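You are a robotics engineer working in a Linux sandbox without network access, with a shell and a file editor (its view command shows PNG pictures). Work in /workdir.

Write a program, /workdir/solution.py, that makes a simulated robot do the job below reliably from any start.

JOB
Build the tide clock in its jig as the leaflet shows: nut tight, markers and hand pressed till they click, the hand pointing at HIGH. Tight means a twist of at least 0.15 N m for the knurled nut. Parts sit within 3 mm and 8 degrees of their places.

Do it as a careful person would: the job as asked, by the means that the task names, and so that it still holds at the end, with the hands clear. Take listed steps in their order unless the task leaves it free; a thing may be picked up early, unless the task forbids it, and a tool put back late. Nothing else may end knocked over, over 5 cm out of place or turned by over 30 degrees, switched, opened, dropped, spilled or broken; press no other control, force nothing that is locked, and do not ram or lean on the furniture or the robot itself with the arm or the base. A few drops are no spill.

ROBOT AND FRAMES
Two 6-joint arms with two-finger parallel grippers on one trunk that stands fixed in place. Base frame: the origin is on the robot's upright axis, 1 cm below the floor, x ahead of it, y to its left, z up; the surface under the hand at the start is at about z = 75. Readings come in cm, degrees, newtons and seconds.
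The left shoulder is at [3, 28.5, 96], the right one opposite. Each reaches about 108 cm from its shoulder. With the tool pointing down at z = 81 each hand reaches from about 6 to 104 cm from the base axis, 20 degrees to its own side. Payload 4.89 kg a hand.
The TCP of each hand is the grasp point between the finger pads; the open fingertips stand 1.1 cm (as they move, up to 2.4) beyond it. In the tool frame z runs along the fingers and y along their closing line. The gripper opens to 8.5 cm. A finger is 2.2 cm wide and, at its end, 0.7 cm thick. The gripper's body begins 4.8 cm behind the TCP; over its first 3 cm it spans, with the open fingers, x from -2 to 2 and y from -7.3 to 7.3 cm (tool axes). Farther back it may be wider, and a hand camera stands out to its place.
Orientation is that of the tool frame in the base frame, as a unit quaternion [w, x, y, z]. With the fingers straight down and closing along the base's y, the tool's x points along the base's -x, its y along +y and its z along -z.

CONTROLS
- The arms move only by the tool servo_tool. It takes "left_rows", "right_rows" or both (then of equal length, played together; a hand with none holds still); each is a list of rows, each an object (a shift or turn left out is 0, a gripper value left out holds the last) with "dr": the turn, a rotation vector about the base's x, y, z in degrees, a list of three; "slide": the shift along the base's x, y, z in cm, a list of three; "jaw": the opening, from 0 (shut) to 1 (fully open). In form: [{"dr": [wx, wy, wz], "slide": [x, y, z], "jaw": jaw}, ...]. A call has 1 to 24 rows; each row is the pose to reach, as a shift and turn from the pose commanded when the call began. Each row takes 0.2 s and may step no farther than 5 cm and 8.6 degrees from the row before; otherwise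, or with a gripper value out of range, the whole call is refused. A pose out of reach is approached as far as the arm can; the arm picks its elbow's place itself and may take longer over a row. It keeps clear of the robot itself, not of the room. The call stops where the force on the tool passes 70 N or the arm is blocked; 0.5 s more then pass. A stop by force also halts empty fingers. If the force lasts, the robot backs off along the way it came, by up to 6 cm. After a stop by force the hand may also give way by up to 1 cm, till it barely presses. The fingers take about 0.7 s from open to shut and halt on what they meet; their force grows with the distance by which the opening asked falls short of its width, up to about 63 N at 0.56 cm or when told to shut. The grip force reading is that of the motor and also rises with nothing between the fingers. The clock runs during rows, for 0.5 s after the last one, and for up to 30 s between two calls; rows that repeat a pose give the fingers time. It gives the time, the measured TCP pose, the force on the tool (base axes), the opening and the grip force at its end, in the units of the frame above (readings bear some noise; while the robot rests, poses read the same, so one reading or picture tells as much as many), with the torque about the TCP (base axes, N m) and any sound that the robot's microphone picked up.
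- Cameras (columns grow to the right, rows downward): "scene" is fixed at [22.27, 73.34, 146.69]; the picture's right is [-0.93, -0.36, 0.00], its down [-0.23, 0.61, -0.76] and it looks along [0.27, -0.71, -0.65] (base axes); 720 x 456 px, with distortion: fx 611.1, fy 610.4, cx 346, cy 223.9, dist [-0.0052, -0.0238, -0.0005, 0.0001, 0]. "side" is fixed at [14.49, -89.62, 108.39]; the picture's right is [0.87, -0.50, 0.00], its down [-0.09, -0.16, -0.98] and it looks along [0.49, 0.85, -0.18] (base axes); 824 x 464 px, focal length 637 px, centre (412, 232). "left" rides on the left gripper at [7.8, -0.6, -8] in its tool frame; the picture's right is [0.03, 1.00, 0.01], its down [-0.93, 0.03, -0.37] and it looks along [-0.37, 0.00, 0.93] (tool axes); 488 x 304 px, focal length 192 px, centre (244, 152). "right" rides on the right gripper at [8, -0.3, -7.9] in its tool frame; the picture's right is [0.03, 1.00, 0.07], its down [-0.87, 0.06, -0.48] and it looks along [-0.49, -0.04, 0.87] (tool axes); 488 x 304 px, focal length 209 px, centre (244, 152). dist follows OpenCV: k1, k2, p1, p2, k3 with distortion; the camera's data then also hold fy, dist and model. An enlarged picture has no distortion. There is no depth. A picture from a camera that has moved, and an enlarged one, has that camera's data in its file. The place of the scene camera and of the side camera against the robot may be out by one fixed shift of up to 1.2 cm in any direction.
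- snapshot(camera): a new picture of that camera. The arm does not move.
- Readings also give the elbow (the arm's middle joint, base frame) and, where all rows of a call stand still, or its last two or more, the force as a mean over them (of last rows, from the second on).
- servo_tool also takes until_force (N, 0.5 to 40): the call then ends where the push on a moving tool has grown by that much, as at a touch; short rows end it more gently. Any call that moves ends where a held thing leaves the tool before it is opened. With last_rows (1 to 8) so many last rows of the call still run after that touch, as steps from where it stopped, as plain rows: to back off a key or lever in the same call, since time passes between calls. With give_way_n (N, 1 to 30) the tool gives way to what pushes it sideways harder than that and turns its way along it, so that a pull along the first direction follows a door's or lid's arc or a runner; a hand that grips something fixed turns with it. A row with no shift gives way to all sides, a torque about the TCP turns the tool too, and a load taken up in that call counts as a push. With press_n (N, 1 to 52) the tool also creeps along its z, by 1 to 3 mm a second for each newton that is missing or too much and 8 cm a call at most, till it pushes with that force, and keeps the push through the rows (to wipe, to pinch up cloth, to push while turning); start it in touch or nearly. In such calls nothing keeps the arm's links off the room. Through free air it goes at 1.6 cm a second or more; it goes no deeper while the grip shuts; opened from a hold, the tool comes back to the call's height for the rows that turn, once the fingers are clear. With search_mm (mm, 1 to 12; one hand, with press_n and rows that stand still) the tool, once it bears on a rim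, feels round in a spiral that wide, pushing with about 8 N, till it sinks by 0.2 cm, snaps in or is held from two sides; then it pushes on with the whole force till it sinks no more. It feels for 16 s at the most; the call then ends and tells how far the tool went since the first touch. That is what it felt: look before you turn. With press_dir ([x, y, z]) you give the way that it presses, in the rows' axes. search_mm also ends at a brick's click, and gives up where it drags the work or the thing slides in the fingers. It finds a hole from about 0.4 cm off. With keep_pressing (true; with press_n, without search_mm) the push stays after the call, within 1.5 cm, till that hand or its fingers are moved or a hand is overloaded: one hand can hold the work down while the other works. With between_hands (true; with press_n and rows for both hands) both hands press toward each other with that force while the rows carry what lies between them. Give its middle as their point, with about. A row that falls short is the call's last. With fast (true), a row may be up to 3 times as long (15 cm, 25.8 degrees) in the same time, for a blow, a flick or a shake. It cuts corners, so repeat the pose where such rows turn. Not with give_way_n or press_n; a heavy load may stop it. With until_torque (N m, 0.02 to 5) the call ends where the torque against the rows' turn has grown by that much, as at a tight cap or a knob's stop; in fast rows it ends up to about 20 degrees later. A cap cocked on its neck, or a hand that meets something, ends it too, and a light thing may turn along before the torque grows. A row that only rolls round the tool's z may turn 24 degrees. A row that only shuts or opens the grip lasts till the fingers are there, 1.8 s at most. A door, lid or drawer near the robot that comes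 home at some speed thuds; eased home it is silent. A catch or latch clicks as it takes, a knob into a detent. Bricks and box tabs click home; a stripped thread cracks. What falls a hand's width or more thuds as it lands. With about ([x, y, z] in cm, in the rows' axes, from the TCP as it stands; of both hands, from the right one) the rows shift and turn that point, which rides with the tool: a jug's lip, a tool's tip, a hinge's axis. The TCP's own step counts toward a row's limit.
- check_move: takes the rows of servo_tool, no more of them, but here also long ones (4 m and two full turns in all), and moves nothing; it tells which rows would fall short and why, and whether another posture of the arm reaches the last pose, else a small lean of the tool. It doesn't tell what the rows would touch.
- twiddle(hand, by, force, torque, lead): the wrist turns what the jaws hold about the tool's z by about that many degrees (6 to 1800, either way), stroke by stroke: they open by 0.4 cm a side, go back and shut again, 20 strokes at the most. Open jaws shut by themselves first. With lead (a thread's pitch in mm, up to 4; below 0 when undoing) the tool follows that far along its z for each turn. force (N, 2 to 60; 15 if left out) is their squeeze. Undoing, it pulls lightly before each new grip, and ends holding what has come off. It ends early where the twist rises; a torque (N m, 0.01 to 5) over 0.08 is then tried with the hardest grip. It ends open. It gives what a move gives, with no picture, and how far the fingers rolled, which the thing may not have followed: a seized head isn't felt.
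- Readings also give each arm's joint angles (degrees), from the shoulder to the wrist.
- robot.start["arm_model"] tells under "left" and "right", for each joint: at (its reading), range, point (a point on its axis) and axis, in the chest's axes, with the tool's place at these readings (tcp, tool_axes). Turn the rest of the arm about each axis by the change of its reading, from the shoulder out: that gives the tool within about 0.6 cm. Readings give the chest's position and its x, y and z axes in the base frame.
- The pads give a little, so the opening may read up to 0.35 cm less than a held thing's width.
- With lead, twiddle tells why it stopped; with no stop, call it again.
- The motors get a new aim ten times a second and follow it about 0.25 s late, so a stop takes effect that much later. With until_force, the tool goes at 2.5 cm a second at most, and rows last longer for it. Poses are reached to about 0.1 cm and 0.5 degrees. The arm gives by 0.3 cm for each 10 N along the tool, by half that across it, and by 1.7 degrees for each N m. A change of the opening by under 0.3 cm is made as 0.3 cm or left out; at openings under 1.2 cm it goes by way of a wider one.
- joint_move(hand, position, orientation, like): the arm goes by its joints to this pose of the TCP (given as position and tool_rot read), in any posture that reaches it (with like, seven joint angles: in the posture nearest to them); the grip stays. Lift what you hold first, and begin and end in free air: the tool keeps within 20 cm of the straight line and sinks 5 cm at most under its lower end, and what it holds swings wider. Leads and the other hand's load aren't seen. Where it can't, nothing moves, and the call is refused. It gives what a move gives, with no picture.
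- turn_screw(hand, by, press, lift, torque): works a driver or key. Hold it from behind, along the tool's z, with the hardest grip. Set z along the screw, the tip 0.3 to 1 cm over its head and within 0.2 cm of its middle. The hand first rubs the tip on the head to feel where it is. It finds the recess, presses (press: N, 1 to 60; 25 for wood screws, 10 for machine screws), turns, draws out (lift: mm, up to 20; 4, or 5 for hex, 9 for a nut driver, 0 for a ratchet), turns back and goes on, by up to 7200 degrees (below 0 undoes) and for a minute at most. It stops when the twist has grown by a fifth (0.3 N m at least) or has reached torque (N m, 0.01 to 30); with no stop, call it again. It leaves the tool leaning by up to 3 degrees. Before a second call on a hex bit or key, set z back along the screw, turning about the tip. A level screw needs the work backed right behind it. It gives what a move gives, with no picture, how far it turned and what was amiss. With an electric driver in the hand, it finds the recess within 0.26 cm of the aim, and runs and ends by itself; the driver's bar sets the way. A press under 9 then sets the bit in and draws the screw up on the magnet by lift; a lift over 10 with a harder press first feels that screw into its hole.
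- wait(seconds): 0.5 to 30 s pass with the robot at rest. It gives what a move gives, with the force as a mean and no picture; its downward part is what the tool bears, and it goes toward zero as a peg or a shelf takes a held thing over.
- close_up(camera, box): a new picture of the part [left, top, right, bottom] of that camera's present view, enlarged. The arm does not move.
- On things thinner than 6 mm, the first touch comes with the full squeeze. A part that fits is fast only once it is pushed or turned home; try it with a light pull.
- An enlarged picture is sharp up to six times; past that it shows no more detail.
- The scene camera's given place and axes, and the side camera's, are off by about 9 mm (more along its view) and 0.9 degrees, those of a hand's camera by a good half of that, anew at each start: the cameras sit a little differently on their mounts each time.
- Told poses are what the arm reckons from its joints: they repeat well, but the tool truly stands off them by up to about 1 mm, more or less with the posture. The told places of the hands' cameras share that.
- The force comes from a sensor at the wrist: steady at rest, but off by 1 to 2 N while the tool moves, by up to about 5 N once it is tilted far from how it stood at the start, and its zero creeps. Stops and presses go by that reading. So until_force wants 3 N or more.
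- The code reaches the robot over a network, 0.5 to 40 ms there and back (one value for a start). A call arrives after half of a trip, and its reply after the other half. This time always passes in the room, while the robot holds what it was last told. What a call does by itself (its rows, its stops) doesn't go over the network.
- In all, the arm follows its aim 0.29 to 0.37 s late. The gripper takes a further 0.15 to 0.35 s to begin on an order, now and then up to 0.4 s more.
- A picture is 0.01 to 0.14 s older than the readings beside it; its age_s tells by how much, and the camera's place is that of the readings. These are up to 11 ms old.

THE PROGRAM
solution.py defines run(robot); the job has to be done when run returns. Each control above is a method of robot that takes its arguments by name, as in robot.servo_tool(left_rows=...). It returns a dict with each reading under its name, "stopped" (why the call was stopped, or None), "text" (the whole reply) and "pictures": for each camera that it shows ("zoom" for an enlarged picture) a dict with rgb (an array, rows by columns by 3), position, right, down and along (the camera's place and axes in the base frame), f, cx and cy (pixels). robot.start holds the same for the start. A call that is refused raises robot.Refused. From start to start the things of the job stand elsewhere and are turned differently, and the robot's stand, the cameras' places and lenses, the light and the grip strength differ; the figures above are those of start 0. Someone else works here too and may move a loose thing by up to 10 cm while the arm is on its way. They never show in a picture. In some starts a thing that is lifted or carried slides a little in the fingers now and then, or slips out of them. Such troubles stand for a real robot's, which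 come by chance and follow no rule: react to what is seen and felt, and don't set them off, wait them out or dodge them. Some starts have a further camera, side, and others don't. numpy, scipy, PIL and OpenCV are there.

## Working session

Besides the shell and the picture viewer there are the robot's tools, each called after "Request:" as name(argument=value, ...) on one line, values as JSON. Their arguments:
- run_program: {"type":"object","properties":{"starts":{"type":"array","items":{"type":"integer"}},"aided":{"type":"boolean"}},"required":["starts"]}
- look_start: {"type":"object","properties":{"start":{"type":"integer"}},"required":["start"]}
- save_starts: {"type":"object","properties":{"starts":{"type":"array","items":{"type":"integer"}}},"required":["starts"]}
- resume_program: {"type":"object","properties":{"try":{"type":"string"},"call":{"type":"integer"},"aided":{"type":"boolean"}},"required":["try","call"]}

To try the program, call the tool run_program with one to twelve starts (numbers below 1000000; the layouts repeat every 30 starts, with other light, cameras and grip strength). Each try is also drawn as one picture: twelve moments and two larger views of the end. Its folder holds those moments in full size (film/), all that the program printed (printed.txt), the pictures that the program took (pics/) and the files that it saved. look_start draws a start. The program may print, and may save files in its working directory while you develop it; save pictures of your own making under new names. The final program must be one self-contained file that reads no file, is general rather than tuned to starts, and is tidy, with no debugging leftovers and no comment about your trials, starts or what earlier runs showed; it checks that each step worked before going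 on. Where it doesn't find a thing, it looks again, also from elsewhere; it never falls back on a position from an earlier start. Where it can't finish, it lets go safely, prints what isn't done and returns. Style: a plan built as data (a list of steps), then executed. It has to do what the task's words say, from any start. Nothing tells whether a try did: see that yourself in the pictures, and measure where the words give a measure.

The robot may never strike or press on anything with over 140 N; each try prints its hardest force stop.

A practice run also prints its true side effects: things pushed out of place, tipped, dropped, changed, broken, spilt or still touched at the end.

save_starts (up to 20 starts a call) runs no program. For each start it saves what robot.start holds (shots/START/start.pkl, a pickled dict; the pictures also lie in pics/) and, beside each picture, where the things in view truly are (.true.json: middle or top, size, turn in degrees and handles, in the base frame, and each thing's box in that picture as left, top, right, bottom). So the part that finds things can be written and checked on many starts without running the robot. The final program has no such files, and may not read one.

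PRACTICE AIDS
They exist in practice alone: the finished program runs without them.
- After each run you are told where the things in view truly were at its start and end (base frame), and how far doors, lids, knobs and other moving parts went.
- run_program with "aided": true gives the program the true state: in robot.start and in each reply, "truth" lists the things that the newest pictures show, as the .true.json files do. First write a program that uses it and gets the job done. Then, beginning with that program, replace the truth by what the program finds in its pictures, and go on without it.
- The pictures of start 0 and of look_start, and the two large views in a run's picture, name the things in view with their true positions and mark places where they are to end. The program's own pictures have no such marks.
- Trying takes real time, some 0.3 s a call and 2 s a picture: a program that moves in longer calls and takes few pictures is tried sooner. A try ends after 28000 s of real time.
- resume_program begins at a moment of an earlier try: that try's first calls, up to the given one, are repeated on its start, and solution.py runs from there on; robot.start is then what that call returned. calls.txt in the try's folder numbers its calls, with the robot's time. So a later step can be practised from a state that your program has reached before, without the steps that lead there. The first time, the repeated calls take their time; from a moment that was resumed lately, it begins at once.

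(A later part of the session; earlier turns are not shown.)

```bash
cd /workdir; cat src/40_arm.py src/45_bench.py
```

```text
# ---------------------------------------------------------------- arms

UPPER_ARM, FOREARM, WRIST_SIDE, WRIST_LINK, HAND_LENGTH = 42.5, 39.2, 13.4, 10.0, 24.2
FULL_OPENING = 8.5


def fingertip(opening):
    """How far the fingertips stand beyond the TCP at this opening."""
    return np.sqrt(5.7 ** 2 - (opening / 2 - 0.55) ** 2) - 3.27


def pad_rim(opening):
    """The rim of a finger pad, with its rounded corners, midway between the fingers."""
    arc, tip = np.radians(np.linspace(0, 90, 16)), fingertip(opening)
    half = np.vstack([np.c_[np.linspace(0, 0.75, 16), np.full(16, tip)],
                      np.c_[0.75 + 0.35 * np.sin(arc), tip - 0.35 + 0.35 * np.cos(arc)],
                      np.c_[np.full(50, 1.1), np.linspace(tip - 0.35, tip - 3.0, 50)]])
    return np.insert(np.vstack([half, half * [-1, 1]]), 1, 0.0, axis=1)


def pinch(point, R, dip, width):
    """The pose at which the pads reach `dip` below a point and are centred on it at its level."""
    rim, ahead = pad_rim(width) @ R.T, np.cross(R[:, 1], Z)
    level = rim[:, 2].min() + dip
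    chord = rim[rim[:, 2] <= level + 1e-3] @ ahead
    return Pose(point - level * Z - ahead * (chord.min() + chord.max()) / 2, R)


class Arm:
    def __init__(self, rig, side):
        self.rig, self.side = rig, side
        self.sign = 1.0 if side == "left" else -1.0
        self.shoulder = np.array([6.0, 42.0 * self.sign, 96.0])
        self.mount, self.white, self.calibrated = np.zeros(6), np.zeros(2), False
        self.aim = self.pose
        self.held = self.dial = None
        view = View(rig.robot.snapshot(camera=side)["pictures"][side])
        self.bracket, self.focal, self.frame = self.pose.holding(view.told), view.f, view.size

    @property
    def pose(self):
        w, x, y, z = self.rig.state[self.side + "_tool_rot"]
        return Pose(self.rig.state[self.side + "_position"], Rotation.from_quat([x, y, z, w]).as_matrix())

    @property
    def force(self):
        return np.array(self.rig.state[self.side + "_force"], float)

    @property
    def opening(self):
        return float(self.rig.state[self.side + "_width"])

    @property
    def camera(self):
        """The hand camera in the tool's frame."""
        return self.bracket.carrying(Pose(self.mount[:3], turn(self.mount[3:])))

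    def wrist(self, p, axis):
        """The wrist's middle, the normal of the arm's plane and the way the wrist link points."""
        middle = p - HAND_LENGTH * axis
        out = middle - self.shoulder
        lean = np.arcsin(min(1.0, WRIST_SIDE / max(norm(out[:2]), 1e-6)))
        pan = np.arctan2(out[1], out[0]) + self.sign * lean
        normal = np.array([-np.sin(pan), np.cos(pan), 0.0])
        return middle, normal, unit(np.cross(axis, normal))

    def roll(self, pose):
        link = self.wrist(pose.p, pose.axis)[2]
        return np.degrees(np.arctan2(link @ pose.R[:, 1], -link @ pose.R[:, 0]))

    def rolled(self, p, axis, roll):
        link = self.wrist(p, axis)[2]
        return Pose(p, np.array([-link, np.cross(link, axis), axis]).T @ turn(Z * roll))

    def reaches(self, pose):
        middle, normal, link = self.wrist(pose.p, pose.axis)
        out = middle - WRIST_LINK * link - self.shoulder
        ahead = out @ np.cross(normal, Z)
        return (ahead > 4.0 and 14.0 < np.hypot(ahead, out[2]) < UPPER_ARM + FOREARM - 1.0
                and norm((middle - self.shoulder)[:2]) > WRIST_SIDE + 4.0
                and abs(self.roll(pose)) < 170.0 and abs(normal @ pose.axis) < 0.94)

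    def spheres(self, pose, opening):
        """Middles and radii of balls that fill the hand, its camera and the wrist."""
        balls = hand_balls(round(opening, 1))
        middle, normal, link = self.wrist(pose.p, pose.axis)
        knuckle = middle - WRIST_LINK * link
        forearm = knuckle + self.sign * WRIST_SIDE * normal
        camera = pose.carrying(self.bracket).world(box((-1.2, 1.2), (-0.3, 0.3), (-1.5, -3.5)))
        wrist = [middle + pose.axis, middle - 2 * pose.axis, knuckle, knuckle - 2 * link, forearm]
        return (np.vstack([pose.world(balls[:, :3]), camera, wrist]),
                np.r_[balls[:, 3], np.full(len(camera), 2.3), np.full(len(wrist), 6.0)])

    def path(self, start, goal, stride=4.0, sweep=8.0):
        """Rows from one pose to another that keep the last joint within its range."""
        tilt = turn_between(np.eye(3), swing(start.axis, goal.axis))
        first, last = self.roll(start), self.roll(goal)
        count = max(1, int(np.ceil(norm(goal.p - start.p) / stride)))
        while True:
            poses = [self.rolled(start.p + t * (goal.p - start.p), turn(t * tilt) @ start.axis,
                                 first + t * (last - first)) for t in np.arange(1, count + 1) / count]
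            widest = max(norm(turn_between(a.R, b.R)) for a, b in zip([start] + poses, poses))
            if widest <= sweep or count > 150:
                return poses
            count = int(np.ceil(count * min(widest / sweep, 12.0)))

    def through(self, goals, stride=4.0, sweep=8.0):
        return [pose for a, b in zip((self.aim,) + goals, goals) for pose in self.path(a, b, stride, sweep)]

    def go(self, *goals, stride=4.0, sweep=8.0, opening=None, **options):
        poses = self.through(goals, stride, sweep)
        return self.rig.play({self: poses + poses[-1:]}, opening, **options)

    def shift(self, d, **options):
        return self.go(self.aim.shifted(d), **options)

    def set_jaws(self, opening):
        return self.rig.play({self: [self.aim]}, opening)

    def picture(self, around=None, size=0.0):
        """The whole view, or a close-up that is `size` cm high at the given point."""
        robot = self.rig.robot
        if around is None:
            picture = robot.snapshot(camera=self.side)["pictures"][self.side]
        else:
            c = self.pose.carrying(self.camera).local(around)
            depth, whole = max(c[2], 3.0), self.frame
            half = whole / 2 * np.clip(self.focal * size / depth / whole[1], 1 / 6, 1)
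            middle = np.clip(whole / 2 + self.focal * c[:2] / depth, half, whole - half)
            corners = [float(v) for v in np.r_[middle - half, middle + half]]
            picture = robot.close_up(camera=self.side, box=corners)["pictures"]["zoom"]
        view = View(picture, self.mount, self.white)
        hand = view.told.holder(self.bracket)
        for part in finger_boxes(self.opening):
            view.hide(hand.world(box(*part)), int(0.03 * view.f / 12) + 1)
        return view


def finger_boxes(opening):
    """The pads, their backs and the links of both fingers, as x, y and z ranges in the tool's frame."""
    tip, half = fingertip(opening), opening / 2
    parts = [((-1.1, 1.1), (half, half + 0.7), (tip - 3.8, tip)),
             ((-0.8, 0.8), (half + 0.7, half + 1.35), (tip - 3.8, tip - 0.55)),
             ((-1.5, 1.5), (half + 0.05, half + 3.3), (tip - 5.6, tip - 3.8)),
             ((-2.0, 2.0), (0.0, min(half + 6.3, 7.4)), (-9.0, tip - 5.6))]
    return [(xs, (side * ys[0], side * ys[1]), zs) for xs, ys, zs in parts for side in (1, -1)]


@functools.lru_cache(maxsize=None)
def hand_balls(opening):
    """Rows of x, y, z and radius that fill the gripper, in the tool's frame."""
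    balls = [[0.0, 0.0, z, 4.4] for z in np.arange(-9.0, -22.0, -3.0)]
    for ranges in finger_boxes(opening):
        radius = np.ptp(ranges, axis=1).min() / 2
        steps = [np.linspace(min(r) + radius, max(r) - radius, int(np.ptp(r) / radius - 0.5)) for r in ranges]
        balls += [[*point, radius] for point in itertools.product(*steps)]
    return np.array(balls)


class Rig:
    """The robot with its newest readings."""

    def __init__(self, robot):
        self.robot, self.state, self.clicks = robot, robot.start, 0
        self.left, self.right = Arm(self, "left"), Arm(self, "right")
        self.arms = (self.left, self.right)
        self.mishaps = (Setback, robot.Refused, ValueError, IndexError, cv2.error)

    def call(self, control, **arguments):
        self.state = getattr(self.robot, control)(**arguments)
        self.clicks += any(sound in str(self.state.get("heard")) for sound in ("snap", "click"))
        return self.state

    def can_follow(self, paths):
        """Whether the arms can run through their poses, keeping clear of the robot itself."""
        orders = {arm.side + "_rows": rows(arm.aim, thinned(poses, 24)) for arm, poses in paths.items()}
        return "every row is in reach" in self.robot.check_move(**orders)["text"]

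    def play(self, paths, opening=None, **options):
        """Runs the arms through their poses; returns whether they got to the end without a stop."""
        count = max(len(poses) for poses in paths.values())
        for begin in range(0, count, 22):
            orders = {}
            for arm, poses in paths.items():
                part = [poses[min(k, len(poses) - 1)] for k in range(begin, min(begin + 22, count))]
                orders[arm.side + "_rows"] = rows(arm.aim, part, opening)
                arm.aim = part[-1]
            reply = self.call("servo_tool", **orders, **options)
            if reply["stopped"] or "out of reach" in reply["text"]:
                for arm in paths:
                    arm.aim = arm.pose
                return False
        return True


def thinned(poses, count):
    return [poses[(k * len(poses) - 1) // count] for k in range(1, count + 1)]


def rows(start, poses, opening=None):
    """Poses as shifts and turns from a start; the turns run on past half a circle."""
    found, last = [], np.zeros(3)
    for pose in poses:
        angle = turn_between(start.R, pose.R)
        last = min(angle, angle - 360 * unit(angle), key=lambda way: norm(way - last))
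        found.append({"slide": (pose.p - start.p).tolist(), "dr": last.tolist()})
        if opening is not None:
            found[-1]["jaw"] = float(np.clip(opening / FULL_OPENING, 0, 1))
    return found


# ---------------------------------------------------------------- the bench and moving about on it

DETOURS = ((0, None), (0, 0), (0, 3), (0, 7), (8, 7), (0, 14), (16, 12), (8, 22), (24, 18))  # cm inward, cm upward


class Obstacles:
    """Convex bodies as prisms in their own frames; turned bodies count as cylinders."""

    def __init__(self, bodies):
        self.p = np.array([pose.world((body.min(0) + body.max(0)) / 2) for pose, body in bodies])
        self.R = np.array([pose.R for pose, _ in bodies])
        self.halves = np.array([pose.s * np.ptp(body, axis=0) / 2 for pose, body in bodies])[:, None]
        self.rounding = self.halves[..., 0] * np.array([[len(body) > 16] for _, body in bodies])

    def distance(self, points):
        q = np.abs((points - self.p[:, None]) @ self.R) - self.halves
        x, y, z = q[..., 0] + self.rounding, q[..., 1] + self.rounding, q[..., 2]
        side = np.hypot(np.maximum(x, 0), np.maximum(y, 0)) + np.minimum(np.maximum(x, y), 0) - self.rounding
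        return (np.hypot(np.maximum(side, 0), np.maximum(z, 0)) + np.minimum(np.maximum(side, z), 0)).min(0)

    def gaps(self, arm, pose, opening):
        """How far each piece of the arm stays off; the bulkier ones are given a wider berth."""
        points, radii = arm.spheres(pose, opening)
        return self.distance(points) - radii - 0.25 * np.maximum(radii - 0.35, 0)

    def room(self, arm, pose, opening):
        return self.gaps(arm, pose, opening).min()

    def crowding(self, arm, pose, opening):
        """How tight a pose is that is come to from above; infinite where it cannot be had."""
        if not (arm.reaches(pose) and arm.reaches(pose.shifted(4 * Z))):
            return np.inf
        gaps = self.gaps(arm, pose.shifted(0.25 * Z), opening)
        return np.exp(-2 * gaps).sum() if gaps.min() > 0.1 else np.inf

    def top(self, point):
        """The height of the highest surface below a point."""
        heights = point[2] - np.arange(0, 12, 0.01)
        inside = self.distance(np.c_[np.tile(point[:2], (len(heights), 1)), heights]) <= 0
        return heights[inside.argmax()]


class Bench:
    """The robot and all that it has found out about its workplace."""

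    def __init__(self, robot):
        self.rig = Rig(robot)
        self.left, self.right = self.rig.arms
        self.table, self.scale = TOLD_TABLE, 1.0
        self.dial = self.pedestal = self.jig = self.rack = self.leaflet = self.scrap_tray = None
        self.parts, self.spots = [], []
        self.arm, self.last_seen, self.bad_grasps = self.left, None, []

    @property
    def ground(self):
        """The jig's frame at the level of the bench top."""
        return Pose(np.r_[self.jig.p[:2], self.table], self.jig.R)

    def spans(self, point):
        """Whether a point lies over this workplace's share of the bench top."""
        x, y, _ = self.ground.local(point)
        return -27 < x < 34 and -56 < y < 37

    def seat(self, place):
        """The pose of a part at a place on the dial, or with no place in the jig's pocket."""
        return self.jig if place is None else Pose(self.dial.world(place), self.dial.R, self.scale)

    def floors(self):
        """The level things on which a part may lie, as far as they are known."""
        things = [(Pose(Z * self.table), TOP), (self.pedestal, PEDESTAL), (self.dial, DIAL_BODY),
                  (self.jig, JIG_BOARD), (self.rack, RACK_BLOCK), (self.rack, TRAY)]
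        return [(pose, body) for pose, body in things if pose]

    def furniture(self):
        room = self.jig and Pose(self.jig.p, self.jig.R)
        easel = room and room.carrying(Pose(NEIGHBOURS_EASEL, turn(-LEAFLET_LEAN * Y)))
        things = [(self.jig, JIG_FITTINGS), (room, KEEP_OUT), (self.rack, PEG), (self.leaflet, [EASEL]),
                  (easel, [EASEL]), (Pose(np.zeros(3)), [TRUNK])]
        return (self.floors() + [(pose, body) for pose, bodies in things if pose for body in bodies]
                + [self.scrap_tray] * bool(self.scrap_tray))

    def obstacles(self, without=None):
        """All that stands fast: the furniture, the parts that are known and those seated in the rack."""
        bodies = [(part.pose, body) for part in self.parts for body in BODIES[part.kind]
                  if part is not without and part.grip is None]
        bodies += [(spot.seat.pose, BODIES[spot.seat.kind][0]) for spot in self.spots if spot.seat]
        return Obstacles(bodies + [(pose, body) for pose, body in self.furniture() if body is not without])

    def litter(self):
        """The loose things, which would give way to a touch."""
        spots = [spot for spot in self.spots if spot.strength > 0.3 and not spot.seat and not spot.vain_looks]
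        return Obstacles([(Pose(np.zeros(3)), TRUNK)] + [(Pose(spot.p), LUMP) for spot in spots])

    def route(self, arm, goal, opening):
        """The corners of the ways to a goal that are clear and within reach, the roomy and low ones first."""
        fields, start = (self.obstacles(), self.litter()), arm.aim
        load = arm.held.grip.world(np.vstack(BODIES[arm.held.kind])) if arm.held else np.zeros((1, 3))

        def room(pose):
            return min(min(field.room(arm, pose, opening), field.distance(pose.world(load)).min()) for field in fields)

        ends = [(end, room(end)) for end in (start, goal)]

        def berth(pose):
            """The room at a pose, which counts as ample where it grows on the way from a tight end."""
            spare = room(pose) if arm.reaches(pose) else -np.inf
            needed = min(given - 0.2 * abs(given) - 0.05 + 0.15 * norm(pose.p - end.p)
                         + 0.02 * norm(turn_between(pose.R, end.R)) for end, given in ends)
            return np.inf if spare > needed else spare

        inward, narrow = unit((arm.shoulder + [35, -15 * arm.sign, 0] - (start.p + goal.p) / 2) * [1, 1, 0]), []
        for pull, rise in DETOURS:
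            corners = [start, goal]
            if rise is not None:
                top = max(start.p[2], goal.p[2]) + rise
                corners[1:1] = [Pose(np.r_[pose.p[:2], top] + pull * inward, pose.R) for pose in corners]
            way = [pose for a, b in zip(corners, corners[1:]) for pose in arm.path(a, b, 1.5)]
            berths = list(itertools.takewhile(lambda spare: spare > 0.4, map(berth, way)))
            if len(berths) == len(way) and min(berths) > 1.5:
                yield tuple(corners[1:])
            elif len(berths) == len(way):
                narrow.append((min(berths), tuple(corners[1:])))
        yield from (corners for _, corners in sorted(narrow, key=lambda entry: -entry[0]))

    def hover(self, arm, poses, height, opening=None):
        """Brings the tool to this height over the first of the poses that it can get to, and returns that pose."""
        for pose in itertools.islice(poses, 12):
            goal = pose.shifted(height * Z)
            for corners in itertools.islice(self.route(arm, goal, max(arm.opening, opening or 0.0)), 4):
                if self.rig.can_follow({arm: arm.through(corners + (pose,))}):
                    if not arm.go(*corners, opening=opening) or norm(arm.pose.p - goal.p) > 0.6:
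                        arm.aim = arm.pose
                        raise Setback("the %s arm was stopped on its way" % arm.side)
                    arm.aim = arm.aim.towards(arm.pose, 0.3)
                    return pose
        raise NoWay("no clear way for the %s arm" % arm.side)

    def travel(self, arm, goal, opening=None):
        self.hover(arm, [goal], 0.0, opening)

    def park(self, arm):
        rest = Pose([40.0, 70.0 * arm.sign, 114.0], tool(30 * arm.sign))
        if norm(arm.pose.p - rest.p) > 2.0:
            self.travel(arm, rest)

    def look(self, arm, point, distance, size, side=Z, yaw=None, shun=None):
        """A close-up of a point from about this distance, as nearly from the given side as may be.

        The hand turns as little as it can, or else to about `yaw`; `shun` is a side to keep away from.
        """
        obstacles, stations = self.obstacles(), []
        sight = turn(-17 * Y) @ Z
        for spin, pitch, farther in itertools.product(range(-180, 180, 20), range(-43, 48, 10), (0, 8)):
            R = tool(spin, pitch)
            pose = Pose(point - R @ (arm.camera.p + (distance + farther) * sight), R)
            if arm.reaches(pose):
                cost = angle_between(-R @ sight, side) + abs(pitch) / 5 + 2 * farther
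                cost += abs(arm.roll(pose) - arm.roll(arm.aim)) / 20 if yaw is None else abs(wrap(spin - yaw)) / 2
                cost += 0 if shun is None else 4 * max(0.0, 28 - angle_between(-R @ sight, shun))
                stations.append((cost, pose))
        clear = (pose for _, pose in sorted(stations, key=lambda s: s[0])
                 if obstacles.room(arm, pose, FULL_OPENING) > 1.0)
        self.hover(arm, clear, 0.0, FULL_OPENING)
        return arm.picture(point, size)

    def touch(self, arm, point, part=None):
        """Sets the shut fingers on what lies at about this point; returns the height of its top."""
        obstacles = self.obstacles(part)
        clear = (pose for pose in fingertip_poses(arm, point) if obstacles.room(arm, pose.shifted(0.6 * Z), 0.0) > 0.5)
        pose = self.hover(arm, clear, 2.2, 0.0)
        if arm.go(pose.shifted(-0.8 * Z), stride=0.2, until_force=4):
            raise Setback("nothing was felt where something should be")
        return arm.pose.world(pad_rim(0.0))[:, 2].min()


def fingertip_poses(arm, point):
    """Poses within reach that set the shut fingers on a point, the most upright and nearest first."""
    poses = [(abs(pitch), pinch(point, tool(yaw, pitch), 0.0, 0.0))
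             for pitch in (0, -10, 10, -20, 20, -30, 30) for yaw in range(-180, 180, 15)]
    poses.sort(key=lambda entry: entry[0] + abs(arm.roll(entry[1]) - arm.roll(arm.aim)) / 40)
    return (pose for _, pose in poses if arm.reaches(pose.shifted(-2 * Z)) and arm.reaches(pose.shifted(4 * Z)))
```

```bash
cd /workdir; cat src/50_survey.py
```

```text
# ---------------------------------------------------------------- taking stock

OUTLOOKS = ((56, 27), (78, 30), (40, 30), (58, -5), (58, 50), (58, -35))
CALIBRATION = ((32, 0, 0), (22, 70, 30), (22, -70, 30), (15, 0, 12))  # distance, hand's yaw, slant of the view
PATCHES = ((-12, -20), (10, -24), (0, -42), (-14, 18), (8, 18), (0, 0))  # of the bench, from the jig


def find_dial(bench, arm):
    """Looks over the bench for the dial; returns the first sighting of its holes."""
    for x, y in OUTLOOKS:
        view = bench.look(arm, np.array([x, y, bench.table + 4.0]), 54, 44, Z - 0.2 * X, 0.0)
        for height in (4.7, 1.2):
            dial = spot_dial([view], bench.table + height)
            if dial:
                near = arm.picture(dial.p, 28)
                dial, sureness = orient_dial([near], spot_dial([near], dial.p[2]) or dial)
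                sightings = sight_dial(near, dial)
                note("dial", dial, sureness, len(sightings))
                if sureness > 0.25 and sightings:
                    nearer = bench.scale / dial.s if arm.calibrated else 1.0
                    bench.dial = Pose(near.camera.p + nearer * (dial.p - near.camera.p), dial.R, nearer * dial.s)
                    return sightings
    raise Setback("the dial was not found")


def sight_dial(view, dial):
    """The holes that a picture shows, with their pixels."""
    rough, _ = snap(view, dial, dial_outline, 1.6, "darkness")
    pose, share = fit([view], rough, dial_outline, (1, 1, 3, 2, 2, 3, 0), (5, 3, 2, 2), "darkness")
    uv = view.project(pose.world(DIAL_HOLES))
    shown = view.shows(uv)
    return [(view, DIAL_HOLES[shown], uv[shown])] if share > 0.5 and shown.sum() > 6 else []


def calibrate(bench, arm, sightings):
    """Finds how the camera sits on the hand, and the dial's pose and size, from views far and near."""
    for distance, yaw, slant in CALIBRATION:
        yaw += heading(bench.dial.p - arm.shoulder) / 2
        view = bench.look(arm, bench.dial.p, distance, 20, turn(Z * yaw) @ turn(-slant * Y) @ Z, yaw)
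        sightings = sightings + sight_dial(view, bench.dial)
        if sightings:
            bench.dial, _ = solve_mount(sightings, bench.dial)
    if len(sightings) < 4:
        raise Setback("the %s camera lost sight of the dial" % arm.side)
    bench.dial, unrest = solve_mount(sightings, bench.dial, feel_dial(bench, arm))
    views = [sighting[0] for sighting in sightings]
    bench.dial, _ = orient_dial(views, bench.dial)
    arm.white += np.median([tint_at(view, bench.dial.world(ring(5.8))) for view in views], 0)
    note("calibrated", arm.side, len(sightings), arm.mount, bench.dial, unrest, _, arm.white)
    if unrest > 0.2:
        raise Setback("the %s camera's views of the dial do not agree" % arm.side)
    bench.dial = arm.dial = Pose(bench.dial.p, turn(Z * bench.dial.yaw), bench.dial.s)
    bench.scale, arm.calibrated = bench.dial.s, True


def feel_dial(bench, arm):
    point = bench.dial.p + 3.4 * unit((arm.shoulder - bench.dial.p) * [1, 1, 0])
    point[2] = bench.touch(arm, point)
    arm.shift(4 * Z)
    return point


def spot_jig(bench, arm):
    """The rough pose of the jig, which is told from other boards by its pocket and screws."""
    top, scale = bench.table + JIG_THICK, bench.dial.s
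    for step in ((0, -22), (0, 22), (-20, -10), (20, -10)):
        view = bench.look(arm, np.r_[bench.dial.p[:2] + step, top], 54, 44, Z - 0.2 * X, 0.0)
        for board in spot_slabs(view, top, [JIG_HALF * scale] * 2, True):
            jig, share = locate([view], quarter_turns(Pose(board.p, board.R, scale)), jig_outline, 2.5)
            note("jig?", jig, share)
            if share > 0.65:
                return min(quarter_turns(jig), key=lambda pose: abs(pose.yaw))
    raise Setback("the jig was not found")


def from_two_sides(bench, arm, point, distance, size, spread=0.4):
    """Two views of a point, from either side of the arm's way to it."""
    ahead = unit((point - arm.shoulder) * [1, 1, 0])
    above, aside = Z - 0.2 * ahead, spread * np.cross(Z, ahead)
    first = bench.look(arm, point, distance, size, above + aside)
    return [first, bench.look(arm, point, distance, size, above - aside, shun=first.camera.p - point)]


def close_views(*arguments):
    """The same, or None where the arm cannot get there."""
    try:
        return from_two_sides(*arguments)
    except NoWay:
        return None


def find_jig(bench, arm):
    views = from_two_sides(bench, arm, bench.jig.p, 30, 30)
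    jig, share = locate(views, quarter_turns(bench.jig), jig_outline, 3.0)
    note("jig", jig, share)
    if share < 0.7:
        raise Setback("the jig could not be measured")
    bench.jig, bench.table = jig, jig.p[2] - JIG_THICK * jig.s


def behind_jig(bench):
    """Where an easel would stand if it were set close behind the jig."""
    foot = bench.jig.world([JIG_HALF + 1.5, 0, -JIG_THICK])
    return Pose(foot, bench.jig.R @ turn(-LEAFLET_LEAN * Y))


def find_leaflet(bench, arm):
    guess = behind_jig(bench).shifted(bench.jig.R @ (2.5 * X))
    views = [bench.look(arm, guess.world([13, 0, 0]), 45, 44, bench.jig.R @ [-0.8, side, 0.8]) for side in (0.3, -0.3)]
    pose, share = fit_leaflet(views, guess)
    note("leaflet", bench.jig.holding(pose), share)
    if share < 0.6:
        raise Setback("the leaflet was not found")
    bench.leaflet = pose


def read_leaflet(bench, arm):
    """The marker steps in their order, each a list of (hour, colour)."""
    view = bench.look(arm, bench.leaflet.world(PLAN_MIDDLE), 36, 10, bench.jig.R @ [-0.8, 0.1, 0.9])
    sheet, _ = snap(view, bench.leaflet, plan_outline, 1.2, "darkness")
    sheet, share = fit([view], sheet, plan_outline, (0.5, 0.5, 0.5, 1, 1, 1, 0), (4, 2), "darkness")
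    paper = tint_at(view, sheet.world(PLAN_MIDDLE + box((-2, 0, 2), (-4.4, 4.4), (0,))))
    shades = [tint_at(view, sheet.world(PLAN_MIDDLE + dot + ring(0.08, 0, 8))) - paper
              for dot in HOURS * PLAN_RING / DIAL_RING]
    colours = [marker_colour(shade) for shade in shades]
    view = bench.look(arm, bench.leaflet.world(np.mean(ICONS, (0, 1))), 38, 24, bench.jig.R @ [-0.8, 0.0, 0.8])
    if not view.shows(view.project(bench.leaflet.world(np.vstack(ICONS)))).all():
        raise Setback("the leaflet is partly hidden")
    icons = [{marker_colour(tint_at(view, bench.leaflet.world(icon + ring(0.2, 0, 8))) - paper) for icon in panel}
             for panel in ICONS]
    note("leaflet reads", share, colours, icons, np.array(shades).ravel())
    step_of = {colour: next((k for k, panel in enumerate(icons) if colour in panel), None) for colour in colours}
    if share < 0.6 or None in step_of.values() or sorted(map(colours.count, step_of)) != [1, 1, 2, 4, 4]:
        raise Setback("the leaflet could not be read")
    return [[(hour, colour) for hour, colour in enumerate(colours) if step_of[colour] == k] for k in range(len(icons))]


def take_stock(bench):
    """Finds the dial, the jig and the leaflet, and returns the leaflet's marker steps."""
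    arm = bench.left
    for each in bench.rig.arms:
        each.shift(Z * max(0.0, 112.0 - each.pose.p[2]))
    bench.park(bench.right)
    sightings = find_dial(bench, arm)
    bench.pedestal = bench.dial
    bench.jig = spot_jig(bench, arm)
    bench.leaflet = behind_jig(bench)
    calibrate(bench, arm, sightings)
    bench.pedestal = bench.dial
    find_jig(bench, arm)
    find_leaflet(bench, arm)
    return read_leaflet(bench, arm)


def use(bench, arm):
    """Lets one arm work alone, by its own measure of the dial."""
    bench.park(bench.left if arm is bench.right else bench.right)
    bench.arm = arm
    if not arm.calibrated:
        calibrate(bench, arm, sight_dial(bench.look(arm, bench.dial.p, 48, 24, Z - 0.2 * X), bench.dial))
    elif not arm.dial:
        measure_dial(bench, arm)
    bench.dial = arm.dial


def measure_dial(bench, arm):
    pose, share = fit_dial_face(from_two_sides(bench, arm, bench.dial.p, 22, 21), bench.dial)
    note("dial measured", arm.side, pose, share)
    if share < 0.5:
        raise Setback("the dial is not where it was")
    bench.dial = arm.dial = pose if pose.tilt > 0.7 else Pose(pose.p, turn(Z * pose.yaw), pose.s)


def patches(bench, arm, near):
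    """Views of the bench with their middles, patch by patch outward from a point, from above and then aslant."""
    points = sorted((bench.ground.world([x, y, 1.0]) for x, y in PATCHES), key=lambda point: norm(point - near))
    for slant in ([-0.1, 0, 1], [-0.4, -0.45, 1], [-0.3, 0.45, 1]):
        for point in points:
            try:
                yield bench.look(arm, point, 36, 32, bench.jig.R @ slant, bench.jig.yaw), point
            except NoWay:
                continue


def find_movement(bench, arm):
    bench.parts = [part for part in bench.parts if part.kind != "movement"]
    for view, _ in patches(bench, arm, bench.jig.world([-15, 15, 0])):
        for slab in spot_slabs(view, bench.table + 1.2, [CASE_HALF * bench.scale + 0.1] * 2, False):
            foot = slab.p + Z * (JIG_THICK * bench.scale * (np.abs(bench.jig.local(slab.p)).max() < JIG_HALF) - 1.2)
            views = bench.spans(foot) and close_views(bench, arm, foot + 1.5 * Z, 22, 13)
            if not views:
                continue
            pose, share = locate(views, quarter_turns(Pose(foot, slab.R, bench.scale)), movement_outline, 1.2, "hues")
            note("movement", pose, share)
            if share > 0.6:
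                bench.parts.append(Part("movement", pose))
                return bench.parts[-1]
    raise Setback("the movement was not found")


def find_rack(bench, arm):
    scale, top = bench.scale, bench.table + RACK_THICK * bench.scale
    middle = (RACK_DEEP + TRAY_END) / 2
    for x, y in ((-2, -24), (-12, -24), (-12, 0)):
        view = bench.look(arm, bench.jig.world([x, y, 0]), 38, 36, Z - 0.1 * X, bench.jig.yaw)
        view.hide(bench.jig.world(np.vstack([JIG_BOARD, *JIG_FITTINGS])))
        for board in spot_slabs(view, top - 0.4, scale * np.array([RACK_DEEP - middle, RACK_WIDE]), True):
            guesses = [Pose(pose.world([-middle, 0, 0.4]), pose.R, scale) for pose in quarter_turns(board)]
            rack, share = locate(from_two_sides(bench, arm, board.p, 28, 28), guesses, rack_outline, 2.5)
            note("rack", rack, share, rack.p[2] - top)
            if share > 0.75:
                bench.rack = rack
                return
    raise Setback("the rack was not found")


def note_spots(bench, view, middle):
    """Brings the list of small things up to date for all that a view shows."""
    known = [(bench.leaflet, SHEET)] + [bench.scrap_tray] * bool(bench.scrap_tray)
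    known += [(part.pose, body) for part in bench.parts for body in BODIES[part.kind]
              if body is not CASE and body is not HANGER]
    seats = [Part("marker", Pose(bench.rack.world(hole), None, bench.scale)) for hole in RACK_HOLES]
    seats.append(Part("washer", Pose(bench.rack.world(WASHER_POST), None, bench.scale)))
    ground, fresh = Obstacles(bench.floors()), []
    for spot in spots_in(view, middle, 30):
        uv = view.project(spot.p)
        if any(depth_in(view, *thing, uv) > 0 for thing in known) or not bench.spans(spot.p):
            continue
        seat = min(seats, key=lambda seat: norm(view.on_plane(uv, seat.middle) - seat.middle))
        if norm(view.on_plane(uv, seat.middle) - seat.middle) < 0.7:
            if not any(other.seat is seat for other in fresh) and stands_there(view, seat):
                seat.colour = head_colour(view, seat.pose) if seat.kind == "marker" else None
                spot.p, spot.seat, spot.name = seat.middle, seat, seat.name
            else:
                spot.vain_looks = 1
        if not spot.seat:
            spot.p = view.on_plane(uv, Z * (ground.top(spot.p + 8 * Z) + 0.8))
            spot.vain_looks = max(old.vain_looks for old in bench.spots + [spot] if same_spot(spot, old, 0.7))
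        fresh.append(spot)
    bench.spots = fresh + [old for old in bench.spots if not view.shows(view.project(old.p + ring(2.0, 0, 8))).all()
                           and all(norm((old.p - new.p)[:2]) > 1.3 for new in fresh)]


def stands_there(view, part, least=0.6):
    """Whether a picture shows at least this share of the part's outline at its pose."""
    outline = head_outline if part.kind == "marker" else None
    reach = max(3, round(0.2 * view.pixels_per_cm(part.pose.p)))
    pose, share = fit_part([view], part.kind, part.pose, (0.1, 0.1, 0, 0, 0, 0, 0), (reach, 3, 2), outline)
    note("stands", part.name, pose.p - part.pose.p, share)
    return share > least and norm(pose.p - part.pose.p) < 0.35


def seek(bench, arm, name):
    """Finds a loose part by name, looking over more and more of the bench and at ever less likely spots.

    One that lies on the dial comes first, for it is in the way.
    """
    near, bench.last_seen = bench.rack.p if bench.last_seen is None else bench.last_seen, None
    for count, patch in enumerate(itertools.chain([None], patches(bench, arm, near))):
        if patch:
            note_spots(bench, *patch)
        for _ in range(3):
            likely = [spot for spot in bench.spots if spot.doubt(name) < 1.1 + 0.08 * count]
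            if not likely:
                break
            spot = min(likely, key=lambda spot: (spot.p[2] < bench.dial.p[2], spot.doubt(name)))
            part = spot.seat or examine(bench, arm, spot)
            if not part:
                gone, spot.name, spot.vain_looks = spot.name, None, spot.vain_looks + 1
                if gone:
                    break
                continue
            body = Obstacles([(part.pose, body) for body in BODIES[part.kind]])
            bench.spots = [other for other in bench.spots if body.distance(other.p[None])[0] > 0.7]
            if part.name == name:
                bench.parts.append(part)
                return part
            bench.spots.append(Spot(part.middle, np.array(TINTS[part.name]), 1.0, part.name))
    bench.spots = []
    raise Setback("no %s was found" % name)


def examine(bench, arm, spot):
    """The loose part that a spot turns out to be, or None."""
    size = 12 if unlikeness(spot.tint, "hand") < 1.1 else 7
    views = close_views(bench, arm, spot.p, 19, size, (0.35, -0.55, 0.25)[spot.vain_looks % 3])
    part = views and make_out(views, spot, Obstacles(bench.floors()), bench.scale)
    return part if part and all(norm(part.middle - other.middle) > 0.6 for other in bench.parts) else None


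def look_over_parts(bench):
    use(bench, bench.right)
    find_rack(bench, bench.right)
    views = list(itertools.islice(patches(bench, bench.right, bench.ground.world(-50 * Y)), 3))
    outermost = views[0][0].reduced(2)
    outermost.hide(bench.rack.world(np.vstack([RACK_BLOCK + Z, TRAY])))
    bench.scrap_tray = spot_scrap_tray(outermost, bench.ground)
    note("scrap", bench.scrap_tray and (bench.jig.holding(bench.scrap_tray[0]), np.ptp(bench.scrap_tray[1], axis=0)))
    for view, point in views:
        note_spots(bench, view, point)
```

```bash
cd /workdir; cat src/60_handle.py
```

```text
# ---------------------------------------------------------------- taking parts and putting them down

Handling = collections.namedtuple("Handling", [
    "level",    # the height on the part at which it is gripped
    "dip",      # how far the pads reach below that
    "width",
    "entry",    # the height over its seat at which it may first touch
    "enough"])  # and that from which it finds its seat by itself
HANDLING = {"movement": Handling(1.2, 0.42, 2 * CASE_HALF, POCKET_HEIGHT, 0.3),
            "washer": Handling(0.09, 0.3, 2 * WASHER_RADIUS, 2.07, 0.65),
            "nut": Handling(0.42, 0.25, 2 * NUT_RADIUS, 1.17, 0.3),
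            "marker": Handling(0.5, 0.3, 2 * HEAD_RADIUS, STEM_LENGTH, 0.68),
            "hand": Handling(0.75, 0.42, 2 * HUB_RADIUS, 0.5, 0.16)}
SLIGHT_PITCHES, STEEP_PITCHES = (0, -15, 15, -30, 30), (-38, -44, 45, 52, 60)
SLIDES = (0.45, 0.9)
PROBES = np.vstack([np.zeros(3), ring(0.22, 0, 6), ring(0.45, 0, 10)])

Grasp = collections.namedtuple("Grasp", "cost arm pose opening square onward", defaults=[None])


def square_pinches(part, floor):
    """Tool poses that close squarely across a part's axis, with the width that they meet."""
    level, dip, width = HANDLING[part.kind][:3]
    point, tilt = part.pose.world(Z * level), part.pose.tilt
    dip = min(dip if tilt < 30 else 0.72, point[2] - floor + 0.08)
    if 30 < tilt < 150:
        yaws = heading(part.pose.axis) + np.array([0, 180])
    else:
        yaws = part.pose.yaw + np.arange(0, 360, 90 if part.kind == "movement" else 15)
    for yaw, pitch in itertools.product(yaws, SLIGHT_PITCHES + (STEEP_PITCHES if tilt > 30 else ())):
        pose = pinch(point, tool(yaw, pitch), dip, width)
        if tilt > 30 and pitch:
            # The pads' leading corner will be their lowest once the part is turned: hold it back.
            ahead, lead = unit(pose.axis * [1, 1, 0]), 0.62 if part.kind == "hand" else 0.82
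            pose = pose.shifted(ahead * min(0.0, lead - ((pose.world(pad_rim(width)) - point) @ ahead).max()))
        yield pose, width * part.pose.s


def makeshift_pinches(part, floor):
    """Tool poses that close on a part's body from any side, to get it out of a corner."""
    body = part.pose.world(np.vstack(BODIES[part.kind][:1 + (part.kind == "marker")])) - part.middle
    dip = min(0.38, part.middle[2] - floor + 0.08)
    for yaw, pitch, slide in itertools.product(range(0, 360, 15), SLIGHT_PITCHES + (45,), (0, -0.7, 0.7)):
        R = tool(heading(part.pose.axis) + yaw, pitch)
        span = body @ R[:, 1]
        point = part.middle + R[:, 1] * (span.max() + span.min()) / 2 + slide * np.cross(R[:, 1], Z)
        yield pinch(point, R, dip, np.ptp(span)), np.ptp(span)


def same_grasp(one, other):
    """Whether two tool poses put the fingers at about the same places, on whichever side the camera is."""
    return norm(one.p - other.p) < 1.0 and min(norm(turn_between(one.spun(spin).R, other.R)) for spin in (0, 180)) < 20


def closes_freely(obstacles, part, arm, pose, width):
    """Whether the fingers would catch nothing but the part, nor land on the pointer or tail of the clock's hand."""
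    blades = part.kind == "hand" and Obstacles([(part.pose, POINTER), (part.pose, TAIL)])
    if blades and any(blades.room(arm, pose.shifted(height * Z), width) < 0 for height in (0.0, 0.6, 1.2)):
        return False
    return obstacles.room(arm, pose.shifted(0.25 * Z), width) > 0


def grasps(bench, part, pinches=square_pinches):
    """The ways to take a part, the easiest first."""
    obstacles, litter, found = bench.obstacles(part), bench.litter(), []
    floor = Obstacles(bench.floors()).top(part.middle + 0.3 * Z)
    for (pose, width), arm in itertools.product(pinches(part, floor), bench.rig.arms):
        for play in (1.1, 0.6):
            opening = min(width + play, FULL_OPENING)
            cost = obstacles.crowding(arm, pose, opening)
            if cost < np.inf and closes_freely(obstacles, part, arm, pose, width):
                cost += (25 * max(0.0, 0.3 - litter.room(arm, pose, opening)) - 10 * play + abs(arm.roll(pose)) / 60
                         + (part.pose.tilt < 30) * angle_between(pose.axis, -Z) + 60 * (arm is not bench.arm)
                         + sum(30 for bad in bench.bad_grasps if same_grasp(bad, pose)))
                found.append(Grasp(cost, arm, pose, opening, pinches is square_pinches))
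                break
    return sorted(found, key=lambda grasp: grasp.cost)


def interim_grasps(bench, part):
    """Grasps to lay a part down anew with: square ones that can turn it over, and then those on its ends."""
    yield from sorted(grasps(bench, part),
                      key=lambda way: way.cost + 2 * max(90, angle_between(way.pose.axis, -part.pose.axis)))[:4]
    yield from sorted(grasps(bench, part, makeshift_pinches),
                      key=lambda way: way.cost - 60 * (way.pose.R[:, 1] @ part.pose.axis) ** 2 - way.pose.tilt / 3)[:8]


def pad_clearance(bench, part, pose):
    """How much higher than at its seat a part has to stay for the pads to clear the dial."""
    if part.kind == "movement":
        return -np.inf
    return bench.dial.p[2] + 0.08 - pose.world(pad_rim(HANDLING[part.kind].width))[:, 2].min()


def spins(bench, arm, part, grip, seat):
    """The costs and turns about its seat's axis with which a part, so gripped, can be set in, the easiest first."""
    handling, obstacles, found = HANDLING[part.kind], bench.obstacles(part), []
    lift = max(0.0, pad_clearance(bench, part, seat.holder(grip)))
    if lift < handling.enough and angle_between(grip.axis, -Z) < (4 if part.kind == "nut" else 64):
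        for spin in (0,) if part.kind in ("movement", "hand") else range(0, 360, 15):
            pose = seat.spun(spin).holder(grip).shifted(lift * Z)
            found.append((obstacles.crowding(arm, pose, handling.width + 0.9) + abs(arm.roll(pose)) / 60, spin))
    return sorted(entry for entry in found if entry[0] < np.inf)


def direct_grasps(bench, part, seat):
    """A few grasps with which a part can be set straight into its seat, the easiest first."""
    options = ((grasp, spins(bench, grasp.arm, part, grasp.pose.holding(part.pose), seat))
               for grasp in grasps(bench, part))
    fitting = (grasp._replace(cost=grasp.cost + turns[0][0] + 20 / len(turns),
                              onward=seat.spun(turns[0][1]).holder(grasp.pose.holding(part.pose)))
               for grasp, turns in options if turns)
    return sorted(itertools.islice(fitting, 6), key=lambda grasp: grasp.cost)


def approach(bench, part, ways):
    """Brings a hand over a part for the first of these grasps that it can get to; returns that grasp, or None."""
    for grasp in ways:
        arm = grasp.arm
        use(bench, arm)
        if grasp.onward and not bench.rig.can_follow({arm: arm.through((grasp.onward.shifted(10 * Z), grasp.onward))}):
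            continue
        try:
            bench.hover(arm, [grasp.pose], 5.0 if part.kind == "movement" else 3.0, grasp.opening)
            return grasp
        except NoWay:
            continue
    return None


def take(bench, part, grasp):
    """Grips and lifts the part over which the hand stands."""
    arm, pose = grasp.arm, grasp.pose
    note("take", part.name, part.pose, arm.side, pose, grasp.cost, grasp.opening, grasp.square)
    if angle_between(arm.pose.carrying(arm.camera).p - part.middle, Z) < 45:
        view = arm.picture(part.middle, 4 + 1.6 * HANDLING[part.kind].width)
        if not stands_there(view, part, 0.4):
            raise Setback("the %s is no longer where it was" % part.name)
    bench.bad_grasps.append(pose)
    if not arm.go(pose, stride=0.25, until_force=4):
        if arm.pose.p[2] > pose.p[2] + 0.3:
            raise Setback("the fingers met something beside the %s" % part.name)
        arm.shift(0.08 * Z)
    width = HANDLING[part.kind].width * bench.scale
    arm.set_jaws(width - 0.5)
    note("gripped", arm.opening, width)
    if not -0.35 < arm.opening - width < (0.2 if grasp.square else FULL_OPENING):
        raise Setback("the %s was not gripped" % part.name)
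    grip = arm.pose.holding(part.pose)
    if grasp.square:
        across = max(grip.R.T[:2], key=lambda side: abs(side[1])) if part.kind == "movement" else None
        R = swing(grip.axis, grip.axis * [1, 0, 1]) if across is None else swing(across, across * Y)
        grip = grip.turned_about(MIDDLES[part.kind], R @ grip.R).shifted(-Y * grip.world(MIDDLES[part.kind]))
    arm.held, part.grip, part.down = part, grip, -arm.pose.R[2]
    carry(bench.rig, {arm: grip}, arm.aim.carrying(grip).shifted(3.2 * Z), stride=0.5)
    bench.bad_grasps.pop()


def glide(start, goals, stride):
    """Evenly spaced poses from a start through the goals."""
    poses = []
    for a, b in zip((start,) + goals, goals):
        count = int(max(norm(b.p - a.p) / stride, norm(turn_between(a.R, b.R)) / 4)) + 1
        poses += [a.towards(b, (k + 1) / count) for k in range(count)]
    return poses


def carry(rig, grips, *goals, stride=0.2):
    """Moves a thing that one or two hands hold; returns the force that acts on them together."""
    arm, grip = next(iter(grips.items()))
    poses = glide(arm.aim.carrying(grip), goals, stride) + [goals[-1]]
    if not rig.play({arm: [pose.holder(grip) for pose in poses] for arm, grip in grips.items()}):
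        raise Setback("a part was lost or stopped while it was carried")
    return sum(arm.force for arm in grips)


def sight_held(view, arm, part):
    """The pose of a held part and the share of its outline that shows.

    Its weight may have made it slide, though not across the fingers. Where a pointer droops, the hub tells the place.
    """
    spread, fits = (0.2, 0.2, 0.2, 0, 0, 5 * (part.kind in ("hand", "movement")), 0.2), []
    slides = [(0.0, -Z), *itertools.product(SLIDES, (-Z, arm.pose.R @ part.down))]
    for (slide, down), outline in itertools.product(slides, (None, hub_outline)[:1 + (part.kind == "hand")]):
        guess = part.pose.shifted(slide * down)
        pose, share = fit_part([view], part.kind, guess, spread, (8, 4, 2, 2), outline)
        doubt = (0.2 * (slide > 0) + 0.1 * slide + norm(pose.p - guess.p) + 2 * abs(pose.s / guess.s - 1)
                 + 3 * max(0.0, abs((pose.p - guess.p) @ arm.pose.R[:, 1]) - 0.12) + 0.2 * bool(outline))
        fits.append((share - doubt, pose, share))
    return max(fits, key=lambda found: found[0])[1:]


def regauge(bench, arm, seat):
    """Measures in one picture how the part sits between the fingers and where its seat is, which it returns."""
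    part = arm.held
    part.pose = arm.pose.carrying(part.grip)
    view = arm.picture(part.middle - Z, {"movement": 13, "hand": 12}.get(part.kind, 8))
    pose, share = sight_held(view, arm, part)
    note("regauge", part.name, (pose.p - part.pose.p) @ arm.pose.R, pose.s / part.pose.s, share)
    if share > 0.5:
        part.grip = arm.pose.holding(Pose(pose.world(MIDDLES[part.kind]) - part.pose.s * pose.R @ MIDDLES[part.kind],
                                          pose.R, part.pose.s))
    for body in BODIES[part.kind]:
        view.hide(pose.world(body))
    if part.kind != "movement":
        dial, share = fit([view], bench.dial, dial_outline, (0.03, 0.03, 0.01, 0, 0, 0, 0), (6, 3, 2), "darkness")
        note("   seat", dial.p - bench.dial.p, share)
        if share > 0.5:
            return seat.shifted(dial.p - bench.dial.p)
    return seat


def feel_in(rig, grips, seat, entry, enough, lowest):
    """Lowers a carried thing onto its seat, giving way sideways and trying round about where it stands on a rim."""
    arm, grip = next(iter(grips.items()))
    for probe in PROBES:
        goal, height, push, stalls = seat.shifted(probe), entry, np.zeros(3), 0
        unloaded = carry(rig, grips, goal.shifted((entry + 0.35) * Z))
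        while height > lowest if push[2] < 7 else norm(push[:2]) > 1.5 and stalls < 3:
            if push[2] < 7:
                height = max(lowest, height - 0.35)
            else:
                stalls += 1
            if norm(push[:2]) > 1.5:
                goal = goal.shifted(np.clip(push * [1, 1, 0] / 50, -0.1, 0.1))
            push = carry(rig, grips, goal.shifted(height * Z)) - unloaded
        left = arm.pose.carrying(grip).p[2] - seat.p[2]
        note("felt", probe, goal.p - seat.p, left, height, push)
        if left < max(enough, lowest + 0.2):
            return True
        carry(rig, grips, goal.shifted((entry + 0.6) * Z), stride=0.5)
    return False


def let_go(arm):
    part = arm.held
    part.pose = arm.pose.carrying(part.grip)
    arm.go(Pose(np.r_[arm.aim.p[:2], max(arm.aim.p[2], arm.pose.p[2])], arm.aim.R))
    arm.set_jaws(arm.opening + 0.9)
    arm.held = part.grip = None
    arm.shift((5.0 if part.kind == "movement" else 3.2) * Z, stride=0.8)


def free_places(bench, arm):
    """Clear places on the bench, the roomiest and handiest first."""
    places = bench.ground.world(box(range(-18, 14, 2), range(-44, 32, 2), (0,)))
    room = np.min([field.distance(places + Z) for field in (bench.obstacles(TOP), bench.litter())], 0)
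    stretch = norm((places - arm.shoulder - [46, -22 * arm.sign, 0])[:, :2], axis=1)
    chosen = []
    for k in np.argsort(0.08 * stretch - np.minimum(room, 7.0)):
        if room[k] > 3.0 and all(norm(places[k] - other) > 7 for other in chosen):
            chosen.append(places[k])
    return chosen


def resting_poses(bench, arm):
    """Tool poses that lay the held part down at a clear place: a marker on its side, all else upright."""
    part, obstacles = arm.held, bench.obstacles()
    body = np.vstack([part.grip.world(np.vstack(BODIES[part.kind])), pad_rim(arm.opening)])
    tilt = 86.0 if part.kind == "marker" else 0.0
    pitch = min(range(-38, 61, 2), key=lambda pitch: abs(angle_between(tool(0, pitch) @ part.grip.axis, Z) - tilt)
                + abs(pitch) / 5)
    for place in free_places(bench, arm):
        poses = [Pose(np.r_[(place - R @ part.grip.p)[:2], bench.table - (body @ R[2]).min()], R)
                 for R in (tool(yaw, pitch) for yaw in range(0, 360, 30))]
        costs = [obstacles.crowding(arm, pose, arm.opening + 0.9) + abs(arm.roll(pose)) / 60 for pose in poses]
        yield from (poses[k] for k in np.argsort(costs) if costs[k] < np.inf)


def lay_down(bench, arm, seat=None):
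    """Puts the held part on the bench, if possible so that it can be taken to the given seat from there."""
    part = arm.held
    poses, scores = list(itertools.islice(resting_poses(bench, arm), 48)), []
    for pose in poses * bool(seat):
        ways = direct_grasps(bench, Part(part.kind, pose.carrying(part.grip)), seat)
        scores.append((sum(1.0 if way.arm is arm else 0.2 for way in ways), pose))
        if scores[-1][0] >= 3:
            break
    pose = bench.hover(arm, [pose for _, pose in sorted(scores, key=lambda entry: -entry[0])[:3]] + poses, 2.5)
    note("lay down", part.name, pose.carrying(part.grip))
    arm.go(pose.shifted(-0.6 * Z), stride=0.25, until_force=4)
    let_go(arm)
    forget(bench, part)


def forget(bench, part):
    """Keeps of a loose part only about where it should be."""
    bench.parts.remove(part)
    bench.last_seen = part.middle
    if part.name in TINTS:
        level = Obstacles(bench.floors()).top(part.middle + Z) + 0.7
        bench.spots.insert(0, Spot(np.r_[part.middle[:2], level], np.array(TINTS[part.name]), 9.0, part.name))


def fetch(bench, name, place):
    """Takes up a part so that it can go to its place; lays it down anew where that needs another grip."""
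    for _ in range(4):
        part = find_movement(bench, bench.arm) if name == "movement" else seek(bench, bench.arm, name)
        direct = approach(bench, part, direct_grasps(bench, part, bench.seat(place)))
        grasp = direct or approach(bench, part, interim_grasps(bench, part))
        if not grasp:
            raise Setback("there is no room to grip the %s" % name)
        take(bench, part, grasp)
        if direct:
            return part
        lay_down(bench, bench.arm, bench.seat(place))
    raise Setback("no grip was found with which the %s can be fitted" % name)


def bring(bench, name, place):
    """Fetches a part and lowers it onto its seat; it is still held afterwards."""
    part = fetch(bench, name, place)
    arm, handling = bench.arm, HANDLING[part.kind]
    part.seat, part.clicks = bench.seat(place), bench.rig.clicks
    for _ in range(2):
        seat = bench.seat(place)
        poses = [seat.spun(spin).holder(part.grip) for _, spin in spins(bench, arm, part, part.grip, seat)]
        seat = bench.hover(arm, poses, handling.entry + 2.2).carrying(part.grip)
        note("bring", name, seat.holder(part.grip))
        seat = regauge(bench, arm, seat)
        pose = seat.holder(part.grip)
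        arm.go(pose.shifted((handling.entry + 0.9) * Z), stride=0.25)
        arm.aim = arm.aim.towards(arm.pose, 0.6)
        lowest = max(-0.25, pad_clearance(bench, part, pose))
        if feel_in(bench.rig, {arm: part.grip}, seat, handling.entry, handling.enough, lowest):
            return part
    raise Setback("the %s did not go into its place" % name)
```

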